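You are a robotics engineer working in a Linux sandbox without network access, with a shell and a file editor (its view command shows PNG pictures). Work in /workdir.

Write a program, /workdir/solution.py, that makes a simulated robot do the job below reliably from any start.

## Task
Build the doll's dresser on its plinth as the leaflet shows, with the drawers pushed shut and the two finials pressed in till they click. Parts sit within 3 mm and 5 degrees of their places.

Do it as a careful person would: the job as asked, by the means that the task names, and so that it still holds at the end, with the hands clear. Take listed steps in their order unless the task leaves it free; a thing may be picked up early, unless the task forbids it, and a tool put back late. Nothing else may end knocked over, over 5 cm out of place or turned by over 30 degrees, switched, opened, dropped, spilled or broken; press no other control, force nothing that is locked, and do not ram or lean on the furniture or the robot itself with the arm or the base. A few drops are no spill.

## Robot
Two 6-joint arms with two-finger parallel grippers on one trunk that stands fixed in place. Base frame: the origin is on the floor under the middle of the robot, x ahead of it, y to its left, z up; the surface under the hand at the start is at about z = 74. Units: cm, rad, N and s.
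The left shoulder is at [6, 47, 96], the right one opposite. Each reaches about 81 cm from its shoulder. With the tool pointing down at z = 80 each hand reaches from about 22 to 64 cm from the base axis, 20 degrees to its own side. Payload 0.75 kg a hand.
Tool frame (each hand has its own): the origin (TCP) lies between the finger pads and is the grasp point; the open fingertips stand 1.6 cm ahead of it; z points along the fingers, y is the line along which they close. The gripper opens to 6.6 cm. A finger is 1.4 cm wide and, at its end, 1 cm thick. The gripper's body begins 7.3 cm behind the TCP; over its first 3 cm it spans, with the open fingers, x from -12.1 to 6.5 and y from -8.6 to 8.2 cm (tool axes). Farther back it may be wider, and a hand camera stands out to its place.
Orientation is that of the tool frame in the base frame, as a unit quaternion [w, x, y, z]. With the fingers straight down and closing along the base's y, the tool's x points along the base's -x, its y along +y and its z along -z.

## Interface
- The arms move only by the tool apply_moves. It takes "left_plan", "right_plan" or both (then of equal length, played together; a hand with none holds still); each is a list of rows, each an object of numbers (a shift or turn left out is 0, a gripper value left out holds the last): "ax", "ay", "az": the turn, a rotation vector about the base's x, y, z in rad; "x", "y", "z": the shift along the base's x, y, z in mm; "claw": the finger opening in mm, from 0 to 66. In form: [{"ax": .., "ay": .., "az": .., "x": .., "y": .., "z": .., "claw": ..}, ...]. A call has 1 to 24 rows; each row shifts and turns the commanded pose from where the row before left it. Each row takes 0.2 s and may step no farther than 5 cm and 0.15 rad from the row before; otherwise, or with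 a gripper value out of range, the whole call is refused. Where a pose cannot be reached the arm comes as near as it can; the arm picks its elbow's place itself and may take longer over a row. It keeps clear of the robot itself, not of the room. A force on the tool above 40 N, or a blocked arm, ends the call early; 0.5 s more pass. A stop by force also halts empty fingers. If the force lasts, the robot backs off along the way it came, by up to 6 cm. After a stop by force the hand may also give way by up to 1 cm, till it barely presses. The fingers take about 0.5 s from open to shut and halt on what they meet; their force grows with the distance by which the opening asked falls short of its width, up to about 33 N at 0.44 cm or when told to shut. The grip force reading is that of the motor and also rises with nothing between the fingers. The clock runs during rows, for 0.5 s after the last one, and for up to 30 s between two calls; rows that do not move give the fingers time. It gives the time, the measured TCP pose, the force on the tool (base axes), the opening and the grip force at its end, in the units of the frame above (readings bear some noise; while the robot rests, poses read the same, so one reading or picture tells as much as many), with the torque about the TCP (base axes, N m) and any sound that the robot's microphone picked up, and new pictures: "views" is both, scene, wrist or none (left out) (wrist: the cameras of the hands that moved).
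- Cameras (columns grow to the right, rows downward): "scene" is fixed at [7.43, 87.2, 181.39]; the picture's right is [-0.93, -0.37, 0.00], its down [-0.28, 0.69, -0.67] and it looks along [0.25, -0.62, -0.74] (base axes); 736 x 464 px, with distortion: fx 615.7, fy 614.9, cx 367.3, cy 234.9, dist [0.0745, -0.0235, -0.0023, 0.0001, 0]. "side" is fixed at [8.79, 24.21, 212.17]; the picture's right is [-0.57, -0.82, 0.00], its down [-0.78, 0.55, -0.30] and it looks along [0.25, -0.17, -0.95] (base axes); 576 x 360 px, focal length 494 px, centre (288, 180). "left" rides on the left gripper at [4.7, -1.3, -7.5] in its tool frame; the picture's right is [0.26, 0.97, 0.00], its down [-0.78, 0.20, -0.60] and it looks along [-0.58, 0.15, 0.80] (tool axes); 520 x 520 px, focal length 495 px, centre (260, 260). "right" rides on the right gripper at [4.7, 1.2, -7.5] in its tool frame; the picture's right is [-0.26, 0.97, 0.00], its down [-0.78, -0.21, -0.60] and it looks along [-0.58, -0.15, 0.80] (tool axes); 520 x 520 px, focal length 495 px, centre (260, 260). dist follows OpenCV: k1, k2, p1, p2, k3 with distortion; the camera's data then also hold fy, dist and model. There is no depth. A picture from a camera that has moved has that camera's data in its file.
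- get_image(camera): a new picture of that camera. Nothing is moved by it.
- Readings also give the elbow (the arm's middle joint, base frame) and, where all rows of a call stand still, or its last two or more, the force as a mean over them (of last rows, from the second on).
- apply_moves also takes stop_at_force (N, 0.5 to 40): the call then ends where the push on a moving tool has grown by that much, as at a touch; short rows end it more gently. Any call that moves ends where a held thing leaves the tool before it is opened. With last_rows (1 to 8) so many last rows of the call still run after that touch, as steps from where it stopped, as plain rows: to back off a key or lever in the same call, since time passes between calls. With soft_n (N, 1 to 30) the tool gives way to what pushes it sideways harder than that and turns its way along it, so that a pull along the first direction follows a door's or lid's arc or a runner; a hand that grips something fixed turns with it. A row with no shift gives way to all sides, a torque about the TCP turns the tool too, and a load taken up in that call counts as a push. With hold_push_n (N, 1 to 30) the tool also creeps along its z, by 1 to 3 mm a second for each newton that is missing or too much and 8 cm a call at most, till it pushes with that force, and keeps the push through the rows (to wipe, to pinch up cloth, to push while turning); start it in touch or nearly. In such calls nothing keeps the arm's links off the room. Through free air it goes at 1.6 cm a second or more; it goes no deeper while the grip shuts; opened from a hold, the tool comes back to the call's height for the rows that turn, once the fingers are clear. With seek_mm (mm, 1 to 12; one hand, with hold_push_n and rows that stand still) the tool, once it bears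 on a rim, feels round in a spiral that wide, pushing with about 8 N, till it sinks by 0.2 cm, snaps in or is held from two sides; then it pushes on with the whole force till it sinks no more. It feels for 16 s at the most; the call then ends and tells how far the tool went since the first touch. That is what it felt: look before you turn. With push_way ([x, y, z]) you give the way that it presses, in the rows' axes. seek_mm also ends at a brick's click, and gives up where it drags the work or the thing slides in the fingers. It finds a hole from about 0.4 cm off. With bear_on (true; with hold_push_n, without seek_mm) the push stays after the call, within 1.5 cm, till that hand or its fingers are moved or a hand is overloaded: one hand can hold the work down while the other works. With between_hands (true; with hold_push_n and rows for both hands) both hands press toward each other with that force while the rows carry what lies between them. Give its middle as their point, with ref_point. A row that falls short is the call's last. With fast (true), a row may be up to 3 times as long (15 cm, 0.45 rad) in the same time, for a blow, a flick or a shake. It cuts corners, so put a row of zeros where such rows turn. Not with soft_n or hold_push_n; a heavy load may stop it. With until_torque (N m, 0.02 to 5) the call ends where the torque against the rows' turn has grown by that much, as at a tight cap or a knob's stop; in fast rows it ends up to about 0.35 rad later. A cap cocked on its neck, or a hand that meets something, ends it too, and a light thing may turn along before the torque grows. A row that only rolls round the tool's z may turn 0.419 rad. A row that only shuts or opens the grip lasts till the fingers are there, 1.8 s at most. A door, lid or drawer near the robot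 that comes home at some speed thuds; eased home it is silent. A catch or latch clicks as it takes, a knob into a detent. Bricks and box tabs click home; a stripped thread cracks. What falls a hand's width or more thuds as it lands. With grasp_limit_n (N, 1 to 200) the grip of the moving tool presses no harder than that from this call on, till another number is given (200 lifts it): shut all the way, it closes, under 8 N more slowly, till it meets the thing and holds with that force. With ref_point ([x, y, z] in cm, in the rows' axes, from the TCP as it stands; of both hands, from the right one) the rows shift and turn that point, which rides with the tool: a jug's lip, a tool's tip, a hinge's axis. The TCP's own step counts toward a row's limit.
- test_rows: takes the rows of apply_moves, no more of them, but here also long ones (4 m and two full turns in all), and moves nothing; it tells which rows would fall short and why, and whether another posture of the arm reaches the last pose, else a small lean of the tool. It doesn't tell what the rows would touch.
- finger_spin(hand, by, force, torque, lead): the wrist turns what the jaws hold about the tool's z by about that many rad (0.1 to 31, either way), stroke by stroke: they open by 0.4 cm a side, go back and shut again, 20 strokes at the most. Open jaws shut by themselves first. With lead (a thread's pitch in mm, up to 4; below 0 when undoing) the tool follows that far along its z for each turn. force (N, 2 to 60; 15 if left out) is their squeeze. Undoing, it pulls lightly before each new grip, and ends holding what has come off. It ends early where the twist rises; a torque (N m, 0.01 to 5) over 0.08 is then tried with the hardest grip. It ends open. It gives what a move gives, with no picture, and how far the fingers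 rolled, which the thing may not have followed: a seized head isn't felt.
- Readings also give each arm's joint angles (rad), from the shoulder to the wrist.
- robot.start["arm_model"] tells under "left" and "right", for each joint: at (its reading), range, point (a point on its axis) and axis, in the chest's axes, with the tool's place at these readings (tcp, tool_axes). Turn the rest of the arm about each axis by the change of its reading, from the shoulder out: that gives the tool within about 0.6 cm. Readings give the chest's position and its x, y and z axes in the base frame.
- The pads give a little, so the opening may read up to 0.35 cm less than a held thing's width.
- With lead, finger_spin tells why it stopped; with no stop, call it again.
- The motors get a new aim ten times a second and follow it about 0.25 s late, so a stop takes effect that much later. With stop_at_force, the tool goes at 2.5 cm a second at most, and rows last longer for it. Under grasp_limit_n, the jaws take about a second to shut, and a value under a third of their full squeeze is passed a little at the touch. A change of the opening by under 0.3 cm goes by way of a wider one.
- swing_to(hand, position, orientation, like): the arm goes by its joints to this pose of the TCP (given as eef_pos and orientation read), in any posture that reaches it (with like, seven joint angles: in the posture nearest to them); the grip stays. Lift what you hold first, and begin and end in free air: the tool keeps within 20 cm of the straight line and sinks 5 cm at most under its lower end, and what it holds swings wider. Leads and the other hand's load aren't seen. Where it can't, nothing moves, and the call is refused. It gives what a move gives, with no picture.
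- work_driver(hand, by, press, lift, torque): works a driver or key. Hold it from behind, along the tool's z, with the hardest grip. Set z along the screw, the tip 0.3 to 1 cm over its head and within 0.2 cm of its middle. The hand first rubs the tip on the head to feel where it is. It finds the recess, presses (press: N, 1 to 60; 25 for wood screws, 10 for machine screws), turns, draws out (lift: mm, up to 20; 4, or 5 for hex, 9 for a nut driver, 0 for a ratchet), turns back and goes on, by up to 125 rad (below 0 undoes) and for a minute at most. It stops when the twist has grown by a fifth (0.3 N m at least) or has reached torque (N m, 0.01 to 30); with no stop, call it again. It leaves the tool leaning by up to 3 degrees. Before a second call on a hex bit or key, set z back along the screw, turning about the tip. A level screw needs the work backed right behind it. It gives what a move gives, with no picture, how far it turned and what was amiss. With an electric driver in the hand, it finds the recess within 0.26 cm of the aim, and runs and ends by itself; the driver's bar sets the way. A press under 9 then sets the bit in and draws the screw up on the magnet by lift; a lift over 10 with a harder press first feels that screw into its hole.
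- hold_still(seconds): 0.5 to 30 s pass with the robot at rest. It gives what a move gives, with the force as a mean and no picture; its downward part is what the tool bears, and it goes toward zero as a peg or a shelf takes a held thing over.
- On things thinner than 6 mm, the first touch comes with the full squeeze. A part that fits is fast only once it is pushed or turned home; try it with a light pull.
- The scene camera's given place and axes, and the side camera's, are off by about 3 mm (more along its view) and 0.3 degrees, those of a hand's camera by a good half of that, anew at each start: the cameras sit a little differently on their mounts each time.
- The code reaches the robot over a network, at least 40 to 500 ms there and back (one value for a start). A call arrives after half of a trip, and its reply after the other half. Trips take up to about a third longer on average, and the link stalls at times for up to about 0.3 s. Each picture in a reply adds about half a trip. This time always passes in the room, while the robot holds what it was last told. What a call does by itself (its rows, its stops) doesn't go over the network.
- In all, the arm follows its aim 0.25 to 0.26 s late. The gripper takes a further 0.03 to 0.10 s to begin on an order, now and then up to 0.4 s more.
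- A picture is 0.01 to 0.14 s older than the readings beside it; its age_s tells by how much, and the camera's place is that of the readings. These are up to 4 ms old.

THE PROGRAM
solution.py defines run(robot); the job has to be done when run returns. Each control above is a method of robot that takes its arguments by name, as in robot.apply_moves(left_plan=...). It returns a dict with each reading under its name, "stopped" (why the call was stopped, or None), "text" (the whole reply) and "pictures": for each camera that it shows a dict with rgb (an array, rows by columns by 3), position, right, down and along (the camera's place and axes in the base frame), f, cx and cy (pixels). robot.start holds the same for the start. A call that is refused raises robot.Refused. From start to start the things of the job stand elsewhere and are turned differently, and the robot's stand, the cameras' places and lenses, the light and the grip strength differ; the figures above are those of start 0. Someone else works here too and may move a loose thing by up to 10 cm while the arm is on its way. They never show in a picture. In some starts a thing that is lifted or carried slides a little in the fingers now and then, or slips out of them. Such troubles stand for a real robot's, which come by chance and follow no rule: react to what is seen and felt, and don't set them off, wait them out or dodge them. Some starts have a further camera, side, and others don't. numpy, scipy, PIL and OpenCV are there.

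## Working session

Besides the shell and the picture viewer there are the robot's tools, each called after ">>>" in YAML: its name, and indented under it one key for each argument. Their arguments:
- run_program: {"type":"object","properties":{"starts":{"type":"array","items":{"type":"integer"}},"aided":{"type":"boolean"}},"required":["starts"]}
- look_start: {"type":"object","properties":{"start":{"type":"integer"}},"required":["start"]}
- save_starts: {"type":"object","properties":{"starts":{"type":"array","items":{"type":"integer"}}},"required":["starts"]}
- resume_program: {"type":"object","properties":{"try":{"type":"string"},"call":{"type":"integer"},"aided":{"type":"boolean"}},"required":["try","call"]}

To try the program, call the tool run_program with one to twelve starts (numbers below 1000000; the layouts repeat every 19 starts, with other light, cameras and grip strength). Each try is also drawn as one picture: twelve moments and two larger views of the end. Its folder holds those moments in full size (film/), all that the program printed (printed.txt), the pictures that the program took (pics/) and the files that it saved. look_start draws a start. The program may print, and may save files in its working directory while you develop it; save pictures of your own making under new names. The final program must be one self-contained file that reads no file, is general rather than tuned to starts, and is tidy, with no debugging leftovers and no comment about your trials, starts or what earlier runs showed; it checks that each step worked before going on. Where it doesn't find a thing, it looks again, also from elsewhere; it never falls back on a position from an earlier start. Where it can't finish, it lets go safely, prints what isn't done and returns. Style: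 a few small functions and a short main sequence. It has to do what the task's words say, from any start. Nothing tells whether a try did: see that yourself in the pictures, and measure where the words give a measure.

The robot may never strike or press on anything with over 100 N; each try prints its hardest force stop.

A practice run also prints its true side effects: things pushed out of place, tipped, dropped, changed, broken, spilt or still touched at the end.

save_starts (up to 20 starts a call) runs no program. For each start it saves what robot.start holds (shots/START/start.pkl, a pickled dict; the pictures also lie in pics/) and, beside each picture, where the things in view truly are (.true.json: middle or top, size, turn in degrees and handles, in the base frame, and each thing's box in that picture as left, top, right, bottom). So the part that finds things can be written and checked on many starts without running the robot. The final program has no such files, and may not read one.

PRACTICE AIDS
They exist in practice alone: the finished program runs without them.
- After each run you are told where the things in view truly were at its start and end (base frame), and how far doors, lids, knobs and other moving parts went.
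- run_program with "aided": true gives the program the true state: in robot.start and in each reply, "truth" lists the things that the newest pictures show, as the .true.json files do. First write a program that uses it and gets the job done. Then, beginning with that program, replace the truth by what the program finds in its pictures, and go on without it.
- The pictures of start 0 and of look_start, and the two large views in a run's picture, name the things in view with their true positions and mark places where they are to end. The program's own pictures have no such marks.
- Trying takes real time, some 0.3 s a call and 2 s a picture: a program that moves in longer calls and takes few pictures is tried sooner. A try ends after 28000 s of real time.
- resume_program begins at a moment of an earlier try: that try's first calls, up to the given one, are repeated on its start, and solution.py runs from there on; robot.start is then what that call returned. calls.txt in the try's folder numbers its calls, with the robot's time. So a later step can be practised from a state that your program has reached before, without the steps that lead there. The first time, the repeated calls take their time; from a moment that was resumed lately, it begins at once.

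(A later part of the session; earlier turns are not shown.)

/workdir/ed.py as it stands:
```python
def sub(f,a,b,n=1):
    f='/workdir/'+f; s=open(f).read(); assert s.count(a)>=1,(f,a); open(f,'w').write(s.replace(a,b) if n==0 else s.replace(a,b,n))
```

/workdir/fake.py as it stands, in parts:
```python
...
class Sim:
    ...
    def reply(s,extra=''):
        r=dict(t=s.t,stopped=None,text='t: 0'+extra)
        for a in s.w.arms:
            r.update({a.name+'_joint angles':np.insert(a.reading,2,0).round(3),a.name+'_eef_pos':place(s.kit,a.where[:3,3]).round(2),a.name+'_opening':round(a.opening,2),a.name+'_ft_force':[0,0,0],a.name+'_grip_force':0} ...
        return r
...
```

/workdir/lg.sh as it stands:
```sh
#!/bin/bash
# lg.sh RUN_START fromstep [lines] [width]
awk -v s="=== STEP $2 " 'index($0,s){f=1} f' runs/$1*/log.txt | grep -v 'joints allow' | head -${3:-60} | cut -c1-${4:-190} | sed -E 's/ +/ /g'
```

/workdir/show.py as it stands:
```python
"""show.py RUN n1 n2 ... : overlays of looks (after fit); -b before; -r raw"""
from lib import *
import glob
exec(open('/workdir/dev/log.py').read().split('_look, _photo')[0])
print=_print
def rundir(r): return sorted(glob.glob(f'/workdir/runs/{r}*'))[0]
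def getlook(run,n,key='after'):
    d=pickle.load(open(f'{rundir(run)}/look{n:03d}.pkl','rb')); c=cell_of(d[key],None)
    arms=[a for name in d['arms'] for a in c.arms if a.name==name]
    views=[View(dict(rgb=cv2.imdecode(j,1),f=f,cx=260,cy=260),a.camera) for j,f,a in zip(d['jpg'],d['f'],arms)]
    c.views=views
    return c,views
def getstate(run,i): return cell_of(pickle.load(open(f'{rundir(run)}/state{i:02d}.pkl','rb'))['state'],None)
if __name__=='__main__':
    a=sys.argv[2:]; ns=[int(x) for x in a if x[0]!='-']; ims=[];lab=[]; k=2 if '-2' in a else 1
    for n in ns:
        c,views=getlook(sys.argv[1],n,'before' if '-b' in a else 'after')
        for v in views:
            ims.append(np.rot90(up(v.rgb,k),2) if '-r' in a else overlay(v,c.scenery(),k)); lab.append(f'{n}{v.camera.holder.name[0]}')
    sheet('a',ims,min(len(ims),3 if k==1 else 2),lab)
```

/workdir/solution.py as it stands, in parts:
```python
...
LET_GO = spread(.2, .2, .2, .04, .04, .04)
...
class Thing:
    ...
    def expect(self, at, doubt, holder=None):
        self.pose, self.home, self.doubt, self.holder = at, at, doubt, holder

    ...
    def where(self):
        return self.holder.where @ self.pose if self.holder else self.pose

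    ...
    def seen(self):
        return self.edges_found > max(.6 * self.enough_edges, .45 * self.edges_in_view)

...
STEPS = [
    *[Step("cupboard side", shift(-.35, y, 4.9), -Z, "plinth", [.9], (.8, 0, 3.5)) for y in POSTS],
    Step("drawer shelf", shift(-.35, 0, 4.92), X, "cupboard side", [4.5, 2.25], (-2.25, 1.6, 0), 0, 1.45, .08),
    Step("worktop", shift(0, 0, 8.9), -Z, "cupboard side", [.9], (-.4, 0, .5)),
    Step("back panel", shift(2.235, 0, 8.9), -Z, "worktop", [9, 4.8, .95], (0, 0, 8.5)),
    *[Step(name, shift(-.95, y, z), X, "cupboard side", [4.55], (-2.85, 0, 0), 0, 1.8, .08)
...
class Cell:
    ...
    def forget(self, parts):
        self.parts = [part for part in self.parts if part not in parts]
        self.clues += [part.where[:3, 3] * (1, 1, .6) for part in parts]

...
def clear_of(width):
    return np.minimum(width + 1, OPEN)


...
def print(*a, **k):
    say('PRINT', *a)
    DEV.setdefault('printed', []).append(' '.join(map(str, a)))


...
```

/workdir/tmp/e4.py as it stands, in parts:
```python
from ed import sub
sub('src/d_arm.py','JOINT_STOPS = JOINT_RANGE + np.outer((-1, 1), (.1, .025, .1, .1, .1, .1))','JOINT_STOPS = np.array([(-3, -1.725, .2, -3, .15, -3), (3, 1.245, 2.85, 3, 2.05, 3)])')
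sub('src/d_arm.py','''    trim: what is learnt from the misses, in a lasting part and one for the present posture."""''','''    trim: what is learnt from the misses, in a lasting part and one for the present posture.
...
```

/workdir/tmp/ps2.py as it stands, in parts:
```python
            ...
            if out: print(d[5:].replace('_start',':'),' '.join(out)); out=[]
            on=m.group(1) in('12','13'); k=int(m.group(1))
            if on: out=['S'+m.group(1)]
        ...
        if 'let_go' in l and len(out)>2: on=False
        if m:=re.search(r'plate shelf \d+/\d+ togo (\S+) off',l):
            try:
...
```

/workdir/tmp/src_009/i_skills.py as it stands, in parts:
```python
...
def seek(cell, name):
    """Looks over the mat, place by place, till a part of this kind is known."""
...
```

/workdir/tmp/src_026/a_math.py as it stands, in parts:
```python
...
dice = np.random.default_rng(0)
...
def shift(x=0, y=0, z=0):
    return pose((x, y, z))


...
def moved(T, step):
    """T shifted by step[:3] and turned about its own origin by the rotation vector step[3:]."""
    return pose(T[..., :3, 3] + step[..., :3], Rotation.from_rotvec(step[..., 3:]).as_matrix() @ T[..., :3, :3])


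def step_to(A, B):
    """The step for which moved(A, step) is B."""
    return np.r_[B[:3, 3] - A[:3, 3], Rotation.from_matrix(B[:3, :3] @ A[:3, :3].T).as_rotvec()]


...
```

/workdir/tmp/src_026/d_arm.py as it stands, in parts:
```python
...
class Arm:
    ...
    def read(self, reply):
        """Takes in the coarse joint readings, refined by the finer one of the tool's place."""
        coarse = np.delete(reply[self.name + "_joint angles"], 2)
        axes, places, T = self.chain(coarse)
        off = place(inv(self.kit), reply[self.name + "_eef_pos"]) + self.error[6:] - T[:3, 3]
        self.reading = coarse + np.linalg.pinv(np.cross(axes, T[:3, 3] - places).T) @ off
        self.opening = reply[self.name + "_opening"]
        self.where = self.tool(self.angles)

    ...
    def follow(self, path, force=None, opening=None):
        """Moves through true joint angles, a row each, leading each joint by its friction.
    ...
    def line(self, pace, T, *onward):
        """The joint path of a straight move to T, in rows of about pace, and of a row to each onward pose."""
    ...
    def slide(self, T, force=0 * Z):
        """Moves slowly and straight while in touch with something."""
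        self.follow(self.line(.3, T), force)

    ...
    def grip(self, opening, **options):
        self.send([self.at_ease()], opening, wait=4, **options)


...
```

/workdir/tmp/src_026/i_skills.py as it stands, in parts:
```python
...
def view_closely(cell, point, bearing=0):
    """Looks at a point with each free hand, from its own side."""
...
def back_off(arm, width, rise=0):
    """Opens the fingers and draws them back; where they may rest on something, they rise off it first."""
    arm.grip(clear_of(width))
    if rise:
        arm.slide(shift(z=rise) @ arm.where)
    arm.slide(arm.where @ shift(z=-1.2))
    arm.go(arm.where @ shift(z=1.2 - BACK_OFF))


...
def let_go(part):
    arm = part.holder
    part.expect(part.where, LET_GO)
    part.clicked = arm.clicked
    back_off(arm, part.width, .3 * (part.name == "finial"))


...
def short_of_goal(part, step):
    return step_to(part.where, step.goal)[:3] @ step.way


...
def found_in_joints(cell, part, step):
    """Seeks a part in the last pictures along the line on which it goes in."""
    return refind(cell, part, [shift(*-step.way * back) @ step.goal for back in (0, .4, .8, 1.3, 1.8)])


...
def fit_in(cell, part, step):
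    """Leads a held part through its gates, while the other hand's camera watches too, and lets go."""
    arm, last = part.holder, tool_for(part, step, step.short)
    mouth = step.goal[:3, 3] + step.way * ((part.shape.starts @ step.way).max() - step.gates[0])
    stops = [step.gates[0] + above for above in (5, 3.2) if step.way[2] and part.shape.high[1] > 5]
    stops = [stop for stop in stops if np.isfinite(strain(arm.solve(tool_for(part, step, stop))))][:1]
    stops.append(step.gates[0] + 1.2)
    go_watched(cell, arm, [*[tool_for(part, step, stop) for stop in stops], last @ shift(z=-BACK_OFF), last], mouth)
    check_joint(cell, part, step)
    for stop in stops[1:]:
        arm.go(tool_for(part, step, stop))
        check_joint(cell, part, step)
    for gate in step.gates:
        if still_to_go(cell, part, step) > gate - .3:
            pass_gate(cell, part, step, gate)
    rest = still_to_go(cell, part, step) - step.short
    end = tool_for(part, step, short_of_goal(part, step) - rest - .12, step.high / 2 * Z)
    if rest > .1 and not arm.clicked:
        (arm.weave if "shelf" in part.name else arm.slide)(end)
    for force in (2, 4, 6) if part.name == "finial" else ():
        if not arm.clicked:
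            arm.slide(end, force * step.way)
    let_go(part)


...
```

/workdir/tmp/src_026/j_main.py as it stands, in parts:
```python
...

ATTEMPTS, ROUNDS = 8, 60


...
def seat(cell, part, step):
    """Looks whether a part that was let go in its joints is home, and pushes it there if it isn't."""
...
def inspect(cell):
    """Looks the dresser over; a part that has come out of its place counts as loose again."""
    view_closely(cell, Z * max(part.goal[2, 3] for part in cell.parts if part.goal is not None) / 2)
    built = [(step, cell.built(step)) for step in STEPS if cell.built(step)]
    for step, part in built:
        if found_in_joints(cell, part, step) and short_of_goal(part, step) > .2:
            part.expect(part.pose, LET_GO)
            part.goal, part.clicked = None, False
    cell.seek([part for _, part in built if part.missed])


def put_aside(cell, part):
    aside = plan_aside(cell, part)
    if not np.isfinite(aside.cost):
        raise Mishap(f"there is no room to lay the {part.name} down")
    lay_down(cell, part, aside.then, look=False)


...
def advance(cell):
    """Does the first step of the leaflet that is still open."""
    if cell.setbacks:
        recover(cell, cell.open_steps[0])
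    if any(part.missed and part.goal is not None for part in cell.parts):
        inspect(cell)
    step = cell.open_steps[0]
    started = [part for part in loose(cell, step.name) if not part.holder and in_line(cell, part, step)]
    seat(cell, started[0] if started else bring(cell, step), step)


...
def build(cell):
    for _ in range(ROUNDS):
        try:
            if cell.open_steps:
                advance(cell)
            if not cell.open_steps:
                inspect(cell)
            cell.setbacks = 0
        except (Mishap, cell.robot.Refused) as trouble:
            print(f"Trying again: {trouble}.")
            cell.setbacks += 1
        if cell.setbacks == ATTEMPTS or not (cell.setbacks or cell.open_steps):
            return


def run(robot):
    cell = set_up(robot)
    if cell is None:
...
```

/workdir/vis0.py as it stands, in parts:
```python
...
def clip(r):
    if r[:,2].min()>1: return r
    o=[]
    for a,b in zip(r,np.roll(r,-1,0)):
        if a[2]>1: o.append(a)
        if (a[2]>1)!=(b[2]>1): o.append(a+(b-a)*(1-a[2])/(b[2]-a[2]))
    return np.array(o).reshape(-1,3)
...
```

```bash
cd /workdir && export OMP_NUM_THREADS=1 OPENBLAS_NUM_THREADS=1; grep -c weave tmp/src_019/*.py tmp/src_019b/*.py tmp/src_022/*.py | grep -v ":0"; grep -A6 "def weave" tmp/src_019b/d_arm.py tmp/src_022/d_arm.py tmp/src_024/d_arm.py | cut -c1-200; python3 tmp/ps2.py 016 018 019 020 021 023 2>&1 | cut -c1-330
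```

```text
tmp/src_022/d_arm.py:1
tmp/src_022/i_skills.py:2
tmp/src_022/d_arm.py:    def weave(self, T):
tmp/src_022/d_arm.py-        """Slides along x to T, swaying sideways and up and down, so that edges that bear on each other slip past."""
tmp/src_022/d_arm.py-        step, phases = step_to(self.where, T), np.linspace(0, 2 * np.pi, 46)
tmp/src_022/d_arm.py-        poses = [shift(0, .21 * np.sin(2 * a), .19 * np.sin(4.5 * a)) @ moved(self.where, step * min(a / 2.5, 1)) for a in phases]
tmp/src_022/d_arm.py-        self.follow(self.line(.3, *poses), 0 * Z)
tmp/src_022/d_arm.py-
tmp/src_022/d_arm.py-    def run_up(self, T, way, within, opening=None, length=.65):
--
tmp/src_024/d_arm.py:    def weave(self, T):
tmp/src_024/d_arm.py-        """Slides along x to T, swaying sideways and up and down, so that edges that bear on each other slip past."""
tmp/src_024/d_arm.py-        step, phases = step_to(self.where, T), np.linspace(0, 2 * np.pi, 46)
tmp/src_024/d_arm.py-        poses = [shift(0, .21 * np.sin(2 * a), .19 * np.sin(4.5 * a)) @ moved(self.where, step * min(a / 2.5, 1)) for a in phases]
tmp/src_024/d_arm.py-        self.follow(self.line(.3, *poses), 0 * Z)
tmp/src_024/d_arm.py-
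tmp/src_024/d_arm.py-    def run_up(self, T, way, within, opening=None, length=.65):
019:38 S12 3.38[y+1.6,+1.5 z-2.8,-1.2] 2.04[y+0.7,+0.5 z-0.2,-0.5] 0.94[y+0.4,-0.2 z+0.3,-0.5] 0.74[y-1.4,-2.0 z+1.5,+0.6]
019:39 S12 3.29[y+0.2,-0.0 z-0.3,-1.7] 3.12[y-0.6,-0.5 z-20.7,-20.8] 4.53[y+1.1,+2.2 z+0.4,-1.4] 1.90[y-0.4,-0.3 z-2.1,-1.8] 0.97[y-0.5,-0.5 z-0.0,-1.9] 0.47[y-0.7,-0.6 z+0.6,-1.5]
019:39 S13 3.90[y-0.6,-0.1 z-0.1,-0.6] 1.99[y-0.1,+0.3 z-0.2,-0.6] 0.83[y-0.3,+0.7 z-0.3,-0.6]
019:40 S12 3.51[y-0.8,-0.5 z-2.3,-2.8] 1.98[y+0.2,+0.5 z-1.1,-1.0] 0.88[y-0.8,+0.6 z-1.2,-0.6] 0.60[y-0.1,+0.3 z+0.6,-1.2]
019:40 S13 3.98[y+0.1,+0.8 z+0.9,+1.6] 1.94[y-1.1,-0.2 z-1.2,-1.5] 0.88[y-0.4,+0.5 z-0.5,-0.6]
019:40 S13
019:41 S12 3.41[y-0.3,-0.3 z+1.1,+0.4] 1.80[y-0.2,+0.2 z-0.5,-0.8] 0.84[y-1.3,-0.5 z-1.7,-0.8]
019:41 S13 3.64[y+0.8,+1.3 z-2.0,-3.1] 2.01[y-0.1,+0.3 z-1.6,-1.8] 0.88[y+0.6,+1.1 z-0.7,-0.6]
019:42 S12 3.45[y-1.5,-1.1 z-6.7,-8.1] 2.77[y+4.3,+4.7 z-26.1,-28.3] 3.68[y+3.1,+3.0 z+1.8,+0.1] 3.70[y+0.3,-0.4 z+3.0,+1.6] 3.84[y+1.5,+1.4 z+2.8,+1.5] 3.65[y-1.1,-1.9 z+0.4,-0.0] 3.77[y+1.5,+1.4 z+2.9,+1.9] 3.54[y+0.5,-0.3 z+0.6,+0.8]
019:43 S12 3.42[y-2.6,-2.4 z-2.0,-2.3] 1.92[y+0.5,+0.8 z-0.4,-1.0] 0.86[y+0.0,+0.6 z-0.9,-0.3] 0.53[y+0.9,+0.8 z+0.3,-0.4]
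019:43 S13 3.69[y-3.1,-2.7 z-1.5,-2.2] 1.89[y-0.1,+0.3 z-1.7,-1.3] 0.95[y+1.0,+0.3 z-1.5,-1.1] 1.57[y-2.4,-0.0 z-1.1,-0.8] 0.98[y+1.0,+0.4 z-1.2,-1.2] 1.56[y-2.8,+0.1 z-1.6,-2.5] 0.94[y-0.8,+0.2 z-0.6,-0.5] 0.49[y-0.8,+0.6 z-0.4,-0.2]
019:43 S12
019:45 S12 3.69[y+1.7,+1.5 z-0.6,-1.1] 2.01[y+0.8,+0.6 z-1.8,-1.7] 0.91[y+0.5,+0.3 z-0.5,-0.0] 0.47[y+0.3,-1.0 z-1.9,-1.6]
019:45 S13 3.63[y-1.5,-1.9 z+1.2,+1.0] 1.98[y-0.4,-0.8 z-0.0,-0.6] 1.10[y-0.2,+1.6 z-1.1,-1.4] 1.52[y-0.9,-1.9 z+0.3,-0.5] 0.85[y+0.1,-0.3 z+0.2,-0.5]
019:45 S13
019:53 S12 3.51[y-0.2,-0.1 z+2.1,+1.8] 1.89[y+0.8,+1.0 z-1.2,-0.7] 0.90[y+0.2,+0.1 z+0.1,-0.4] 0.50[y-0.5,-0.4 z-0.4,-0.4]
019:53 S13 3.77[y-1.3,-0.9 z+1.9,+2.6] 1.91[y+0.2,+0.3 z-0.5,-0.4] 0.73[y+0.2,+0.6 z-0.9,-0.8]
019:53 S13
019:53 S13
019:55 S12 3.65[y+0.5,+0.5 z-9.1,-9.1] 3.76[y-0.0,-0.1 z-9.3,-9.9] 4.10[y+4.7,+4.3 z-9.8,-10.5]
019:56 S12 3.45[y-1.0,-0.6 z+2.2,+0.7] 1.87[y-0.0,+0.4 z-1.5,-1.4] 0.98[y-0.8,-0.9 z-0.7,-1.1] 0.74[y-1.9,-2.3 z+0.0,-0.1]
019:56 S13
```

```bash
cd /workdir && export OMP_NUM_THREADS=1 OPENBLAS_NUM_THREADS=1; sed -e "s/in('12','13')/in('3',)/; s/plate shelf/drawer shelf/" tmp/ps2.py > tmp/ds2.py; python3 tmp/ds2.py 019 020 021 022 024 026 2>&1 | sed -E 's/^([0-9:]+ S3) [^]]*\]/\1/' | cut -c1-300
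```

```text
019:38 S3 4.03[y+0.3,+0.3,+0.5 z-1.8,-1.9,-2.0] 1.88[y-0.4,-0.1,-0.5 z-1.5,-0.5,-1.7]
019:39 S3 3.90[y-0.4,-0.1,-0.0 z-2.1,-1.9,-1.5] 1.93[y-0.2,+0.2,+1.0 z-0.8,-0.6,-1.3]
019:40 S3 3.97[y+0.0,+0.1,+0.2 z-2.0,-1.7,-1.7] 1.86[y+0.3,+0.3,+0.4 z-0.5,-0.3,-0.4]
019:41 S3 3.94[y-0.1,+0.1,-0.1 z-1.6,-1.4,-1.5] 1.90[y-0.1,+0.1,-0.2 z-0.4,-0.1,-0.3]
019:42 S3 4.05[y-0.0,+0.2,+0.2 z-1.6,-1.7,-1.7] 1.84[y-0.1,-0.0,-0.3 z-0.4,-0.3,-1.4]
019:43 S3 4.01[y-0.4,-0.3,-0.1 z-0.7,-0.5,-0.4] 1.90[y+0.2,+0.3,+0.4 z-0.1,-0.1,-0.3]
019:44 S3 4.04[y-0.1,-0.1,-0.1 z-0.8,-0.7,-0.8] 2.51[y+3.0,-0.5,+0.6 z-1.7,-0.9,-0.2] 2.79[y-0.6,-0.1,+1.3 z-1.5,-0.6,+0.1] 1.85[y+0.2,+0.5,+0.3 z-0.3,-0.3,-0.7]
019:45 S3 4.10[y-0.1,+0.0,+0.0 z-0.8,-1.1,-1.5] 1.93[y-0.0,-1.1,-0.4 z-0.3,-0.7,-1.1]
019:47 S3 3.91[y-0.3,+0.0,+0.0 z-1.8,-1.9,-1.9] 1.81[y+0.3,+0.1,+0.2 z-0.5,-0.2,-0.5]
019:53 S3 3.97[y-0.2,-0.2,-0.1 z-0.7,-0.8,-0.9] 1.82[y+0.0,+0.4,-0.1 z-0.4,+0.0,-0.8]
019:55 S3 4.06[y-0.1,+0.2,+0.1 z-1.6,-1.7,-1.8] 1.90[y-0.3,+0.2,+0.2 z-0.6,-0.6,-0.9]
019:56 S3 4.05[y+0.3,+0.3,+0.1 z-1.6,-1.7,-2.1] 2.00[y+0.2,+0.1,-0.4 z-0.3,-0.0,-0.4] 1.76[y+0.0,-0.0,-0.4 z-0.2,+0.1,-0.1]
022:57 S3 3.98[y-0.3,-0.5,-0.1 z-1.6,-1.4,-1.3] 2.14[y+0.0,+0.1,+0.5 z-0.2,-0.8,-1.9] 2.83[y-0.3,+2.2,+1.5 z+1.0,-0.1,-0.7] 1.75[y+0.0,+0.4,+0.2 z-0.7,-0.6,+0.1]
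022:58 S3 4.00[y-0.3,-0.1,+4.7 z+2.8,+0.8,-1.2] 1.80[y-0.2,+0.1,+0.2 z-0.1,-0.4,-0.7]
022:59 S3 4.14[y-0.1,-0.0,+0.0 z-0.7,-0.7,-0.7] 1.83[y+0.3,+0.3,+0.4 z-0.3,-0.2,-0.3]
022:60 S3 4.07[y-0.0,-0.2,+0.2 z+0.3,+0.3,-0.1] 1.74[y+0.1,+0.1,+0.3 z-0.5,-0.3,-0.2] 2.87[y+0.9,+1.2,+0.7 z-0.4,-0.1,-0.1] 1.87[y+0.3,+0.2,+0.4 z-0.5,-0.1,+0.0] 2.98[y+0.5,+2.1,+1.9 z+0.1,-0.1,-0.4] 1.90[y+0.0,+0.5,+0.1 z-0.4,-0.1,-0.0] 3.01[y+2.9,+3.1,+3.5 z-0.2,-0.1,-0.2] 1.83[y+0.4,+0.4,+0.7 z-0
022:61 S3 4.15[y-0.3,-0.0,+0.0 z-0.3,-0.2,-0.2] 1.78[y-0.1,+0.2,+0.4 z+0.0,+0.1,-0.2]
022:62 S3 4.00[y+0.1,+0.5,+0.3 z-1.3,-1.3,-1.3] 1.75[y-0.2,+0.1,-0.1 z-0.0,-0.2,-0.1]
022:63 S3 4.94[y+3.2,+3.2,+2.9 z-28.6,-28.1,-27.8] 5.71[y+1.3,+1.7,+1.2 z-1.5,-1.2,-1.0] 4.03[y-0.6,+0.8,-0.5 z-0.2,-0.6,-0.4] 1.88[y+0.5,+0.3,+0.6 z-0.6,-0.6,-0.9]
022:64 S3 3.99[y-0.0,+0.1,+0.0 z-1.1,-1.0,-0.9] 1.84[y-0.4,-0.2,+0.1 z-0.3,+0.0,-0.1]
022:66 S3 4.09[y-0.1,-0.1,+0.0 z-1.1,-0.9,-0.9] 1.81[y+0.3,+0.1,+0.1 z-0.6,-0.3,-0.4] 2.89[y+0.1,+0.3,-0.0 z+0.2,+0.0,+0.1] 1.85[y+0.1,+0.1,+0.3 z-0.2,-0.0,-0.0]
022:72 S3 4.03[y+0.1,+0.2,+0.4 z-0.2,-0.2,-0.2] 1.91[y+0.2,+0.2,-1.4 z-0.6,-0.4,-1.2] 2.84[y+0.0,+0.4,+0.3 z+0.0,-0.6,-1.3] 1.77[y+0.0,-0.1,+0.5 z-0.4,-0.4,-0.6] 2.97[y-0.3,-0.6,-0.4 z+0.1,+0.1,+0.0] 1.92[y+0.2,+0.2,+0.3 z-0.5,-0.4,-0.7]
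022:73 S3
022:75 S3 4.12[y-0.4,-0.5,+0.1 z-0.7,-0.6,-0.4] 1.93[y-0.2,-0.4,-0.7 z-5.2,-5.3,-5.6] 2.91[y-0.6,-0.6,-3.2 z-5.7,-5.1,-4.9] 1.65[y+0.1,-0.1,+0.5 z-0.5,-0.4,-0.5]
024:100 S3 4.07[y-0.2,+0.6,-0.0 z-0.8,-0.9,-0.8] 1.85[y+0.3,+0.2,+0.3 z-0.3,-0.2,-0.4]
024:102 S3 4.03[y-0.1,-0.2,-0.3 z-0.8,-1.0,-1.1] 1.87[y-0.5,-0.4,-0.1 z-0.3,-0.3,-0.3]
024:103 S3 4.00[y+0.4,+0.5,+0.5 z-1.5,-1.6,-1.3] 1.85[y+0.1,+0.4,+0.0 z-0.6,-0.6,-0.4]
024:104 S3 3.95[y-0.0,+0.0,+0.1 z-1.0,-0.9,-1.1] 1.87[y-0.0,+0.1,+0.3 z-0.1,-0.2,-0.3]
024:110 S3 3.95[y-0.1,+0.0,-0.0 z+0.1,-0.0,+0.3] 1.93[y-0.4,-0.2,-0.5 z-0.5,-0.5,-0.5]
024:111 S3 4.07[y-0.0,+0.2,+0.3 z-0.8,-1.0,-1.2] 1.84[y-0.5,-0.3,-0.5 z-0.4,-0.1,-0.5]
024:113 S3 4.11[y-0.4,-0.6,-0.5 z-0.5,-0.3,-0.7] 1.84[y+0.0,-0.2,-0.1 z-0.7,-0.4,-0.6]
024:95 S3 3.99[y-0.2,-0.2,-0.1 z-0.6,-0.5,-0.3] 1.83[y-0.0,-0.1,+0.1 z-0.2,+0.1,-0.1]
024:96 S3 3.98[y-1.3,-1.0,-1.2 z-0.3,-0.5,-0.6] 1.73[y+0.0,+0.2,+0.2 z-0.4,-0.4,-0.4]
024:97 S3 4.15[y+0.3,+0.1,+0.3 z-0.8,-0.5,-0.7] 1.88[y+0.4,+0.5,+0.6 z-0.1,-0.2,-0.4]
024:98 S3 4.02[y-0.4,+0.0,+0.2 z-0.5,-0.7,-0.8] 1.72[y+0.6,+0.6,+0.6 z-0.3,-0.3,-0.5]
024:99 S3 4.10[y-0.1,+0.1,-0.7 z-0.9,-0.8,-0.8] 1.87[y-0.1,-0.3,-0.2 z-0.2,-0.8,-0.4]
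026:128 S3 3.99[y-0.3,-0.4,-0.1 z-1.1,-1.6,-1.0] 2.19[y-1.0,-1.1,-1.0 z-0.3,-0.8,-0.6] 1.61[y+0.2,+0.4,+0.5 z-0.3,-0.8,-0.6]
026:129 S3 4.01[y-0.3,-0.1,-0.2 z-1.9,-1.7,-1.8] 1.83[y-0.8,-0.4,-0.1 z-0.4,-0.4,-0.6]
026:130 S3 4.00[y+0.1,+0.3,+0.2 z-1.1,-1.0,-0.9] 1.84[y+0.1,+0.3,+0.3 z-0.4,-0.1,-0.5]
026:131 S3 4.01[y+0.3,+0.2,-0.1 z-1.3,-1.3,-1.3] 1.82[y-0.1,-0.1,-0.2 z-0.5,-0.3,-0.6]
026:132 S3 4.07[y-0.1,+0.0,+0.3 z-0.8,-0.8,-0.9] 1.71[y-0.1,+0.0,+0.3 z-0.3,-0.3,-0.4]
026:133 S3 4.00[y-0.1,+0.1,-0.0 z-0.3,-0.4,-0.6] 1.86[y-0.2,-0.0,+0.0 z-0.5,-0.4,-0.7]
026:134 S3 3.96[y+0.3,+0.3,+0.4 z-2.5,-2.1,-1.9] 1.74[y-0.0,+0.1,+0.6 z-0.6,-0.5,-1.0]
026:135 S3 3.90[y+1.1,+0.7,+1.0 z-0.3,-0.1,-0.2] 1.95[y+0.6,-0.3,+0.0 z-0.6,-0.1,-0.2] 1.51[y+0.4,+0.1,+0.1 z-0.4,-0.1,-0.4]
026:136 S3 4.06[y+0.0,+0.1,-0.0 z-1.0,-0.9,-0.6] 2.13[y+0.2,+1.2,+0.1 z-0.1,-0.8,-1.6] 2.10[y-0.1,+0.7,+1.3 z-0.3,-0.7,-1.5] 2.82[y-0.3,+0.1,-0.1 z-0.1,+0.1,+0.1] 1.71[y+0.2,+0.4,+0.5 z+0.1,+0.2,+0.1]
026:137 S3 4.10[y+0.1,+0.1,+0.1 z-1.8,-1.9,-1.8] 2.07[y+1.1,+2.0,+0.2 z-1.6,-1.9,-1.7] 1.42[y-0.0,+1.0,-0.1 z-0.5,-1.3,-1.9]
026:138 S3 3.96[y-0.1,-0.1,-0.1 z-0.6,-1.0,-0.6] 2.02[y-0.0,-0.2,-0.0 z-0.3,-0.1,-0.5] 1.59[y-0.3,+0.1,-0.3 z-0.1,-0.3,-0.2]
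026:139 S3 5.81[y+4.3,+4.2,+4.3 z-6.6,-5.9,-5.2] 5.63[y-2.1,-2.0,-2.3 z+4.6,+3.9,+3.2] 4.07[y+0.0,+0.0,+0.2 z-1.1,-1.2,-1.1] 1.95[y+0.3,+0.2,+0.2 z-0.6,-0.3,-0.3] 1.53[y+0.2,+0.2,+0.4 z-0.4,-0.4,-0.7]
```

```bash
cd /workdir && for d in runs/022_* runs/024_* runs/026_*; do [ -f $d/log.txt ] && echo "$d $(grep -c 'PRINT Trying' $d/log.txt) setbacks, $(grep -c '] look[0-9]' $d/log.txt) looks, $(grep -c '] search' $d/log.txt) searches, $(tail -1 $d/log.txt | cut -c1-70)"; done; grep -h "PRINT" runs/026_start136/log.txt runs/026_start138/log.txt runs/026_start139/log.txt | cut -c1-150
```

```text
runs/022_start57 4 setbacks, 0 looks, 0 searches, [270 655s] real 1314 cpu 96
runs/022_start58 0 setbacks, 0 looks, 0 searches, [664 1608s] real 2789 cpu 231
runs/022_start59 0 setbacks, 0 looks, 0 searches, [626 1386s] real 2473 cpu 204
runs/022_start60 1 setbacks, 0 looks, 0 searches, [725 1990s] real 3484 cpu 376
runs/022_start61 1 setbacks, 0 looks, 0 searches, [679 1545s] real 2648 cpu 254
runs/022_start62 0 setbacks, 0 looks, 0 searches, [617 1498s] real 2588 cpu 233
runs/022_start63 5 setbacks, 0 looks, 0 searches, [848 2379s] real 4297 cpu 300
runs/022_start64 2 setbacks, 0 looks, 0 searches, [834 1827s] real 3247 cpu 285
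runs/022_start66 0 setbacks, 0 looks, 0 searches, [585 1340s] real 2407 cpu 205
runs/022_start72 2 setbacks, 0 looks, 0 searches, [773 2219s] real 4054 cpu 358
runs/022_start73 5 setbacks, 0 looks, 0 searches, [130 309s] real 495 cpu 65
runs/022_start75 0 setbacks, 0 looks, 0 searches, [728 1910s] real 3458 cpu 395
runs/024_start100 10 setbacks, 0 looks, 0 searches, [532 1538s] real 2809 cpu 748
runs/024_start102 0 setbacks, 0 looks, 0 searches, [664 1720s] real 2429 cpu 286
runs/024_start103 3 setbacks, 0 looks, 0 searches, [717 1760s] real 2502 cpu 339
runs/024_start104 0 setbacks, 0 looks, 0 searches, [631 1544s] real 2400 cpu 303
runs/024_start110 4 setbacks, 0 looks, 0 searches, [1008 2583s] real 3680 cpu 586
runs/024_start111 1 setbacks, 0 looks, 0 searches, [677 2029s] real 2699 cpu 316
runs/024_start113 1 setbacks, 0 looks, 0 searches, [715 1996s] real 2868 cpu 501
runs/024_start95 1 setbacks, 0 looks, 0 searches, [650 1571s] real 2270 cpu 276
runs/024_start96 2 setbacks, 0 looks, 0 searches, [680 1652s] real 2437 cpu 327
runs/024_start97 2 setbacks, 0 looks, 0 searches, [691 1614s] real 2386 cpu 291
runs/024_start98 1 setbacks, 0 looks, 0 searches, [724 1905s] real 2772 cpu 450
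runs/024_start99 0 setbacks, 0 looks, 0 searches, [652 1759s] real 2630 cpu 341
runs/026_start128 0 setbacks, 0 looks, 0 searches, [587 1428s] real 3450 cpu 296
runs/026_start129 1 setbacks, 0 looks, 0 searches, [731 1960s] real 4902 cpu 511
runs/026_start130 0 setbacks, 0 looks, 0 searches, [717 1892s] real 4422 cpu 353
runs/026_start131 0 setbacks, 0 looks, 0 searches, [693 2035s] real 4690 cpu 458
runs/026_start132 2 setbacks, 0 looks, 0 searches, [702 2054s] real 4791 cpu 580
runs/026_start133 0 setbacks, 0 looks, 0 searches, [654 1736s] real 3771 cpu 294
runs/026_start134 2 setbacks, 0 looks, 0 searches, [732 1832s] real 4358 cpu 373
runs/026_start135 0 setbacks, 0 looks, 0 searches, [665 1554s] real 3925 cpu 325
runs/026_start136 10 setbacks, 0 looks, 0 searches, [887 2783s] real 6575 cpu 1082
runs/026_start137 1 setbacks, 0 looks, 0 searches, [659 1680s] real 4065 cpu 400
runs/026_start138 9 setbacks, 0 looks, 0 searches, [800 3288s] real 7806 cpu 2164
runs/026_start139 9 setbacks, 0 looks, 0 searches, [961 2800s] real 6170 cpu 837
[227 542s] PRINT Trying again: the back panel has shifted in the fingers.
[410 996s] PRINT Trying again: the blue drawer is not where it was.
[652 1603s] PRINT Trying again: the rack side is not in its place.
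[739 2097s] PRINT Trying again: no cupboard side is to be seen.
[780 2294s] PRINT Trying again: no cupboard side is to be seen.
[809 2425s] PRINT Trying again: the cupboard side is not to be seen in the right hand.
[817 2451s] PRINT Trying again: there is no room to lay the cupboard side down.
[827 2500s] PRINT Trying again: the cupboard side is not to be seen in the right hand.
[857 2632s] PRINT Trying again: the cupboard side is not to be seen in the left hand.
[868 2705s] PRINT Trying again: the left arm was held up.
[887 2783s] PRINT Not done: cupboard side, red drawer, red drawer, rack side, rack side, plate shelf, plate shelf, cornice, finial, finial.
[102 244s] PRINT Trying again: the red drawer is not where it was.
[485 1144s] PRINT Trying again: the plate shelf is not in its joints.
[498 1181s] PRINT Trying again: the rack side is not in its place.
[514 1277s] PRINT Trying again: the left arm was held up.
[551 1518s] PRINT Trying again: the cupboard side is not where it was.
[639 2190s] PRINT Trying again: no cupboard side is to be seen.
[720 2650s] PRINT Trying again: no cupboard side is to be seen.
[747 2861s] PRINT Trying again: the cupboard side is not where it was.
[795 3260s] PRINT Trying again: the drawer shelf is not where it was.
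[800 3288s] PRINT Not done: cupboard side, drawer shelf, worktop, red drawer, red drawer, blue drawer, blue drawer, rack side, rack side, plate shelf,
[105 265s] PRINT Trying again: the left arm does not get there.
[235 624s] PRINT Trying again: the left arm was held up.
[237 629s] PRINT Trying again: the left arm stopped: stopped in row 16 (left hand): the held thing left the tool; the commanded pose is now the measur
[282 825s] PRINT Trying again: no back panel is to be seen.
[330 1047s] PRINT Trying again: the back panel has shifted in the fingers.
[616 1818s] PRINT Trying again: no free way for the left arm.
[617 1825s] PRINT Trying again: no free way for the left arm.
[620 1842s] PRINT Trying again: no free way for the left arm.
[635 1886s] PRINT Trying again: the left arm does not get there.
[961 2800s] PRINT The dresser is built.
```

```bash
cd /workdir && ./lg.sh 026_start139 5 70 170 | sed -E 's/ F \[.*open/ o/'
```

```text
[227 596s] === STEP 5 back panel
[227 596s] take back panel at [ 6.78 25.51 8.5 ] left w0.5 at [ 0. -3.8 6.8] z[ 0.1 -0.8 -0.59] cam[-0.1 0.6 -0.8]
[230 611s] look40 l -0.3 +0.9 -0.9|+0.0 -0.0 +0.2 all 304/320
[230 611s] back panel 122/126 at [ 6.81 25.52 8.5 ] [ 0.2 -0.1 0.4] changed +0.3 +0.1 -0.0|+0.2 -0.1 +0.6
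[231 614s] l move +1.8 -18.1 -9.2 miss -1.0 -0.9 +1.2|+0.0 +0.0 -0.3 o 2.53/0.1 
[232 616s] l move +1.0 +0.9 -1.2 miss -0.7 -0.3 +0.5|+0.0 +0.1 -0.1 o 2.53/0.0 
[233 619s] l move +2.4 -11.6 -9.3 miss -1.4 -0.4 -3.3|-0.1 +0.7 -0.3 o 2.53/0.0 
[235 624s] PRINT Trying again: the left arm was held up.
[235 624s] recover 
[235 624s] study_hold 
[235 624s] MISHAP in study_hold no view for the right camera
[235 624s] study_hold 
[235 624s] MISHAP in study_hold no view for the right camera
[235 624s] put_aside 
[235 624s] lay_down [-7. 16. 9.95] [[0.4, 0.6, -0.7], [-0.9, 0.2, -0.4], [-0.1, 0.8, 0.6]]
[237 629s] !! apply_moves stopped in row 16 (left hand): the held thing left the tool; the commanded pose is now the measured one ['stopped in row 16 (left hand): the 
[237 629s] MISHAP in travel the left arm stopped: stopped in row 16 (left hand): the held thing left the tool; the commanded pose is now the measured one
[237 629s] MISHAP in lay_down the left arm stopped: stopped in row 16 (left hand): the held thing left the tool; the commanded pose is now the measured one
[237 629s] MISHAP in put_aside the left arm stopped: stopped in row 16 (left hand): the held thing left the tool; the commanded pose is now the measured one
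[237 629s] MISHAP in recover the left arm stopped: stopped in row 16 (left hand): the held thing left the tool; the commanded pose is now the measured one
[237 629s] PRINT Trying again: the left arm stopped: stopped in row 16 (left hand): the held thing left the tool; the commanded pose is now the measured one.
[237 629s] recover 
[241 641s] view_closely [ 2.4 34.4 9.9] 0
[242 645s] MISHAP in view_closely no view for the right camera
[242 645s] view_closely [ 2.4 34.4 9.9] -35
[243 650s] MISHAP in view_closely no view for the right camera
[243 650s] view_closely [ 2.4 34.4 9.9] 35
[244 655s] MISHAP in view_closely no view for the right camera
[244 655s] look_down_on -7 22
[246 658s] look41 l +19.9 -2.8 +0.1|-0.0 -0.4 -1.9 all 545/583
[246 658s] search ['back panel'] -> [] clues [[6.6, 25.3, 9.6]]
[246 658s] view_closely [ 6.6 25.3 9.6] 0
[247 667s] MISHAP in view_closely no view for the right camera
[247 667s] view_closely [ 6.6 25.3 9.6] 35
[248 671s] MISHAP in view_closely no view for the right camera
[248 671s] view_closely [ 6.6 25.3 9.6] -35
[250 679s] MISHAP in view_closely no view for the right camera
[250 679s] look_down_on -7 -24
[252 682s] look42 r +2.3 -0.5 +0.6|-0.1 +0.0 -2.0 all 617/634
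[252 682s] search ['back panel'] -> [] clues []
[252 682s] look_down_on -9 3
[255 698s] look43 l -2.8 +5.4 +1.0|+0.1 +0.8 -0.5 all 645/686
[255 698s] search ['back panel'] -> [] clues []
[255 698s] look_down_on -7 -8
[257 710s] look44 l -1.9 +1.0 +2.5|-0.2 +0.1 -0.0 all 806/841
[257 710s] search ['back panel'] -> [] clues []
[257 710s] look_down_on 4 20
[259 722s] look45 l +5.2 -7.5 -0.6|-0.1 +0.3 -0.3 all 283/314
[259 722s] search ['back panel'] -> [] clues [[6.8, 25.6, 8.5]]
[259 722s] view_closely [ 6.8 25.6 8.5] 0
[260 732s] MISHAP in view_closely no view for the right camera
[260 732s] view_closely [ 6.8 25.6 8.5] 35
[261 735s] MISHAP in view_closely no view for the right camera
[261 735s] view_closely [ 6.8 25.6 8.5] -35
[263 744s] MISHAP in view_closely no view for the right camera
[263 744s] look_down_on 4 -20
[265 747s] look46 r +1.6 -2.8 -1.0|-0.2 -0.6 -0.3 all 277/299
[265 747s] search ['back panel'] -> [] clues []
[265 747s] look_down_on -18 26
[267 757s] look47 l +1.1 -2.4 -5.5|-0.2 +0.5 +0.2 all 287/304
[267 757s] search ['back panel'] -> [] clues []
[267 757s] look_down_on -18 -26
[269 768s] look48 r -2.7 +3.8 +0.2|+0.1 +0.4 +0.2 all 604/625
[269 768s] search ['back panel'] -> [] clues []
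[269 768s] look_down_on -18 0
[272 781s] look49 l -1.0 +5.1 +2.3|+0.1 -0.1 +0.0 all 552/592
[272 781s] search ['back panel'] -> [] clues []
[272 781s] look_down_on 6 0
[274 790s] look50 l -0.2 -0.1 +0.3|-0.1 -0.0 -0.0 all 515/571
[274 790s] search ['back panel'] -> [] clues []
```

```bash
cd /workdir && grep -n "\[.t.\]\|'t'" dev/log.py fake.py | head; sed -n 1,40p src/a_math.py; grep -n "let_go\|back_off(" src/*.py
```

```text
dev/log.py:15:            DEV['t'] = reply.get('t', DEV['t'])
dev/log.py:29:    line = ' '.join(map(str, (f"[{DEV['calls']} {DEV['t']:.0f}s]", *a)))
"""Builds the doll's dresser. Units: cm, rad, N. Poses are 4 x 4 matrices in the kit's frame:
origin on the mat under the plinth, x towards the dresser's back, y to the left, z up."""
import collections
import contextlib
import functools
import itertools
import re

import cv2
import numpy as np
from scipy.linalg import block_diag
from scipy.sparse.csgraph import dijkstra
from scipy.spatial.transform import Rotation

inv, norm = np.linalg.inv, np.linalg.norm
X, Y, Z = np.eye(3)
dice = np.random.default_rng(0)


class Mishap(Exception):
    """A step went otherwise than planned; it is begun again from what the cameras show."""


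class NoWay(Mishap):
    """An arm has not moved, since it finds no place or no way there."""


# ---------------------------------------------------------------- poses

def pose(at=(0, 0, 0), axes=np.eye(3)):
    T = np.zeros(np.broadcast_shapes(np.shape(at)[:-1], np.shape(axes)[:-2]) + (4, 4))
    T[..., :3, :3], T[..., :3, 3], T[..., 3, 3] = axes, at, 1
    return T


def shift(x=0, y=0, z=0):
    return pose((x, y, z))


def rotation(axis, angle):
src/i_skills.py:192:def back_off(arm, width, rise=0):
src/i_skills.py:216:def let_go(part):
src/i_skills.py:220:    back_off(arm, part.width, .3 * (part.name == "finial"))
src/i_skills.py:252:    back_off(giver, width)
src/i_skills.py:267:    let_go(part)
src/i_skills.py:385:    let_go(part)
src/j_main.py:106:        let_go(part)
src/j_main.py:125:                back_off(arm, arm.opening)
```

```bash
cd /workdir && cat > tmp/e224.py <<'EOF'
from ed import sub
sub('src/d_arm.py','''        """Slides along x to T, swaying sideways and up and down, so that edges that bear on each other slip past.
        It leaves off if the hand climbs."""
        step, phases = step_to(self.where, T), np.linspace(0, 2 * np.pi, 46)
        poses = [shift(0, .21 * np.sin(2 * a), .19 * np.sin(4.5 * a)) @ moved(self.where, step * min(a / 2.5, 1))
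                 for a in phases]
        for piece in np.array_split(poses, 3):
            self.follow(self.line(.3, *piece), 0 * Z)
            if self.where[2, 3] > piece[-1, 2, 3] + .35:
                return
''','''        """Slides along x to T, swaying sideways and up and down, so that edges that bear on each other slip past.
        The sway swells and fades, so that the edges first meet in line and the parts settle in the end."""
        step, phases = step_to(self.where, T), np.linspace(0, 2 * np.pi, 46)
        sways = np.c_[0 * phases, .21 * np.sin(2 * phases), .19 * np.sin(4.5 * phases)] * np.sin(phases / 2)[:, None]
        poses = [shift(*sway) @ moved(self.where, step * min(a / 2.5, 1)) for a, sway in zip(phases, sways)]
        self.follow(self.line(.3, *poses), 0 * Z)
''')
sub('src/d_arm.py','''        self.opening = reply[self.name + "_opening"]
''','''        self.opening, self.clock = reply[self.name + "_opening"], reply["t"]
''')
sub('src/i_skills.py','''    """Opens the fingers and draws them back; where they may rest on something, they rise off it first."""
    arm.grip(clear_of(width))
    if rise:''','''    """Opens the fingers and draws them back; where they would drag on something, they rise or sink first."""
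    arm.grip(clear_of(width))
    if abs(rise) > .15:''')
sub('src/i_skills.py','''def let_go(part):
    arm = part.holder
''','''def let_go(part, step=None):
    """Leaves a part on the mat or in the joints of a step. Fingers round a finial may rest on the cornice,
    and a shelf that is held too high would come to rest on the lower finger."""
    arm, rise = part.holder, .3 * (part.name == "finial")
    if step and "shelf" in part.name:
        rise = np.clip(step.goal[2, 3] - part.where[2, 3], -.35, 0)
''')
sub('src/i_skills.py','''    back_off(arm, part.width, .3 * (part.name == "finial"))''','''    back_off(arm, part.width, rise)''')
sub('src/i_skills.py','''            arm.slide(end, force * step.way)
    let_go(part)''','''            arm.slide(end, force * step.way)
    let_go(part, step)''')
sub('src/j_main.py','''        let_go(part)
        return''','''        let_go(part, step)
        return''')
sub('src/j_main.py','''    """Looks the dresser over; a part that has come out of its place counts as loose again."""
    view_closely(cell, Z * max(part.goal[2, 3] for part in cell.parts if part.goal is not None) / 2)
    built = [(step, cell.built(step)) for step in STEPS if cell.built(step)]
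    for step, part in built:
        if found_in_joints(cell, part, step) and short_of_goal(part, step) > .2:
            part.expect(part.pose, LET_GO)
            part.goal, part.clicked = None, False
    cell.seek([part for _, part in built if part.missed])
''','''    """Looks the dresser over, and again from elsewhere if a part is missed that bears nothing which is seen.
    A part that has come out of its place counts as loose again."""
    middle = Z * max(part.goal[2, 3] for part in cell.parts if part.goal is not None) / 2
    built = [(step, cell.built(step)) for step in STEPS if cell.built(step)]

    def unseen(bearing):
        view_closely(cell, middle, bearing)
        bearers = [step.mates for step, part in built if found_in_joints(cell, part, step) and step.way[2]]
        return {part for _, part in built if not part.seen and part.name not in bearers}

    gone = {part for part in unseen(0) if part.missed}
    with contextlib.suppress(NoWay):
        gone = gone and gone & unseen(dice.choice((-35, 35)))
    if len(gone) > 3:
        cell.forget(gone)
        raise Ruin("the dresser has come apart")
    for step, part in built:
        if part.seen and short_of_goal(part, step) > .2:
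            part.expect(part.pose, LET_GO)
            part.goal, part.clicked = None, False
    cell.seek([part for _, part in built if part in gone])
''')
sub('src/j_main.py','''    seat(cell, started[0] if started''','''    for part in cell.held if started else ():
        put_aside(cell, part)
    seat(cell, started[0] if started''')
sub('src/j_main.py','''ATTEMPTS, ROUNDS = 8, 60
''','''ATTEMPTS, ROUNDS, PATIENCE_S = 8, 60, 3200
''')
sub('src/j_main.py','''        except (Mishap, cell.robot.Refused) as trouble:
            print(f"Trying again: {trouble}.")
            cell.setbacks += 1
        if cell.setbacks == ATTEMPTS or not (cell.setbacks or cell.open_steps):
            return
''','''        except (Mishap, cell.robot.Refused) as trouble:
            cell.setbacks += 1
            if isinstance(trouble, Ruin) or cell.setbacks == ATTEMPTS or cell.arms[0].clock > PATIENCE_S:
                print(f"Giving up: {trouble}.")
                return
            print(f"Trying again: {trouble}.")
        if not (cell.setbacks or cell.open_steps):
            return
''')
sub('src/a_math.py','''

# ---------------------------------------------------------------- poses
''','''

class Ruin(Mishap):
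    """So much has fallen that going on would only do more harm."""


# ---------------------------------------------------------------- poses
''')
EOF
PYTHONPATH=. python3 tmp/e224.py && python3 build.py && python3 -m pyflakes solution.py; awk 'length>120' solution.py; sed -n 1,200p fake.py | grep -n "'t'\|\"t\"\| t="
```

```text
2275 lines
python3.13: No module named pyflakes
```

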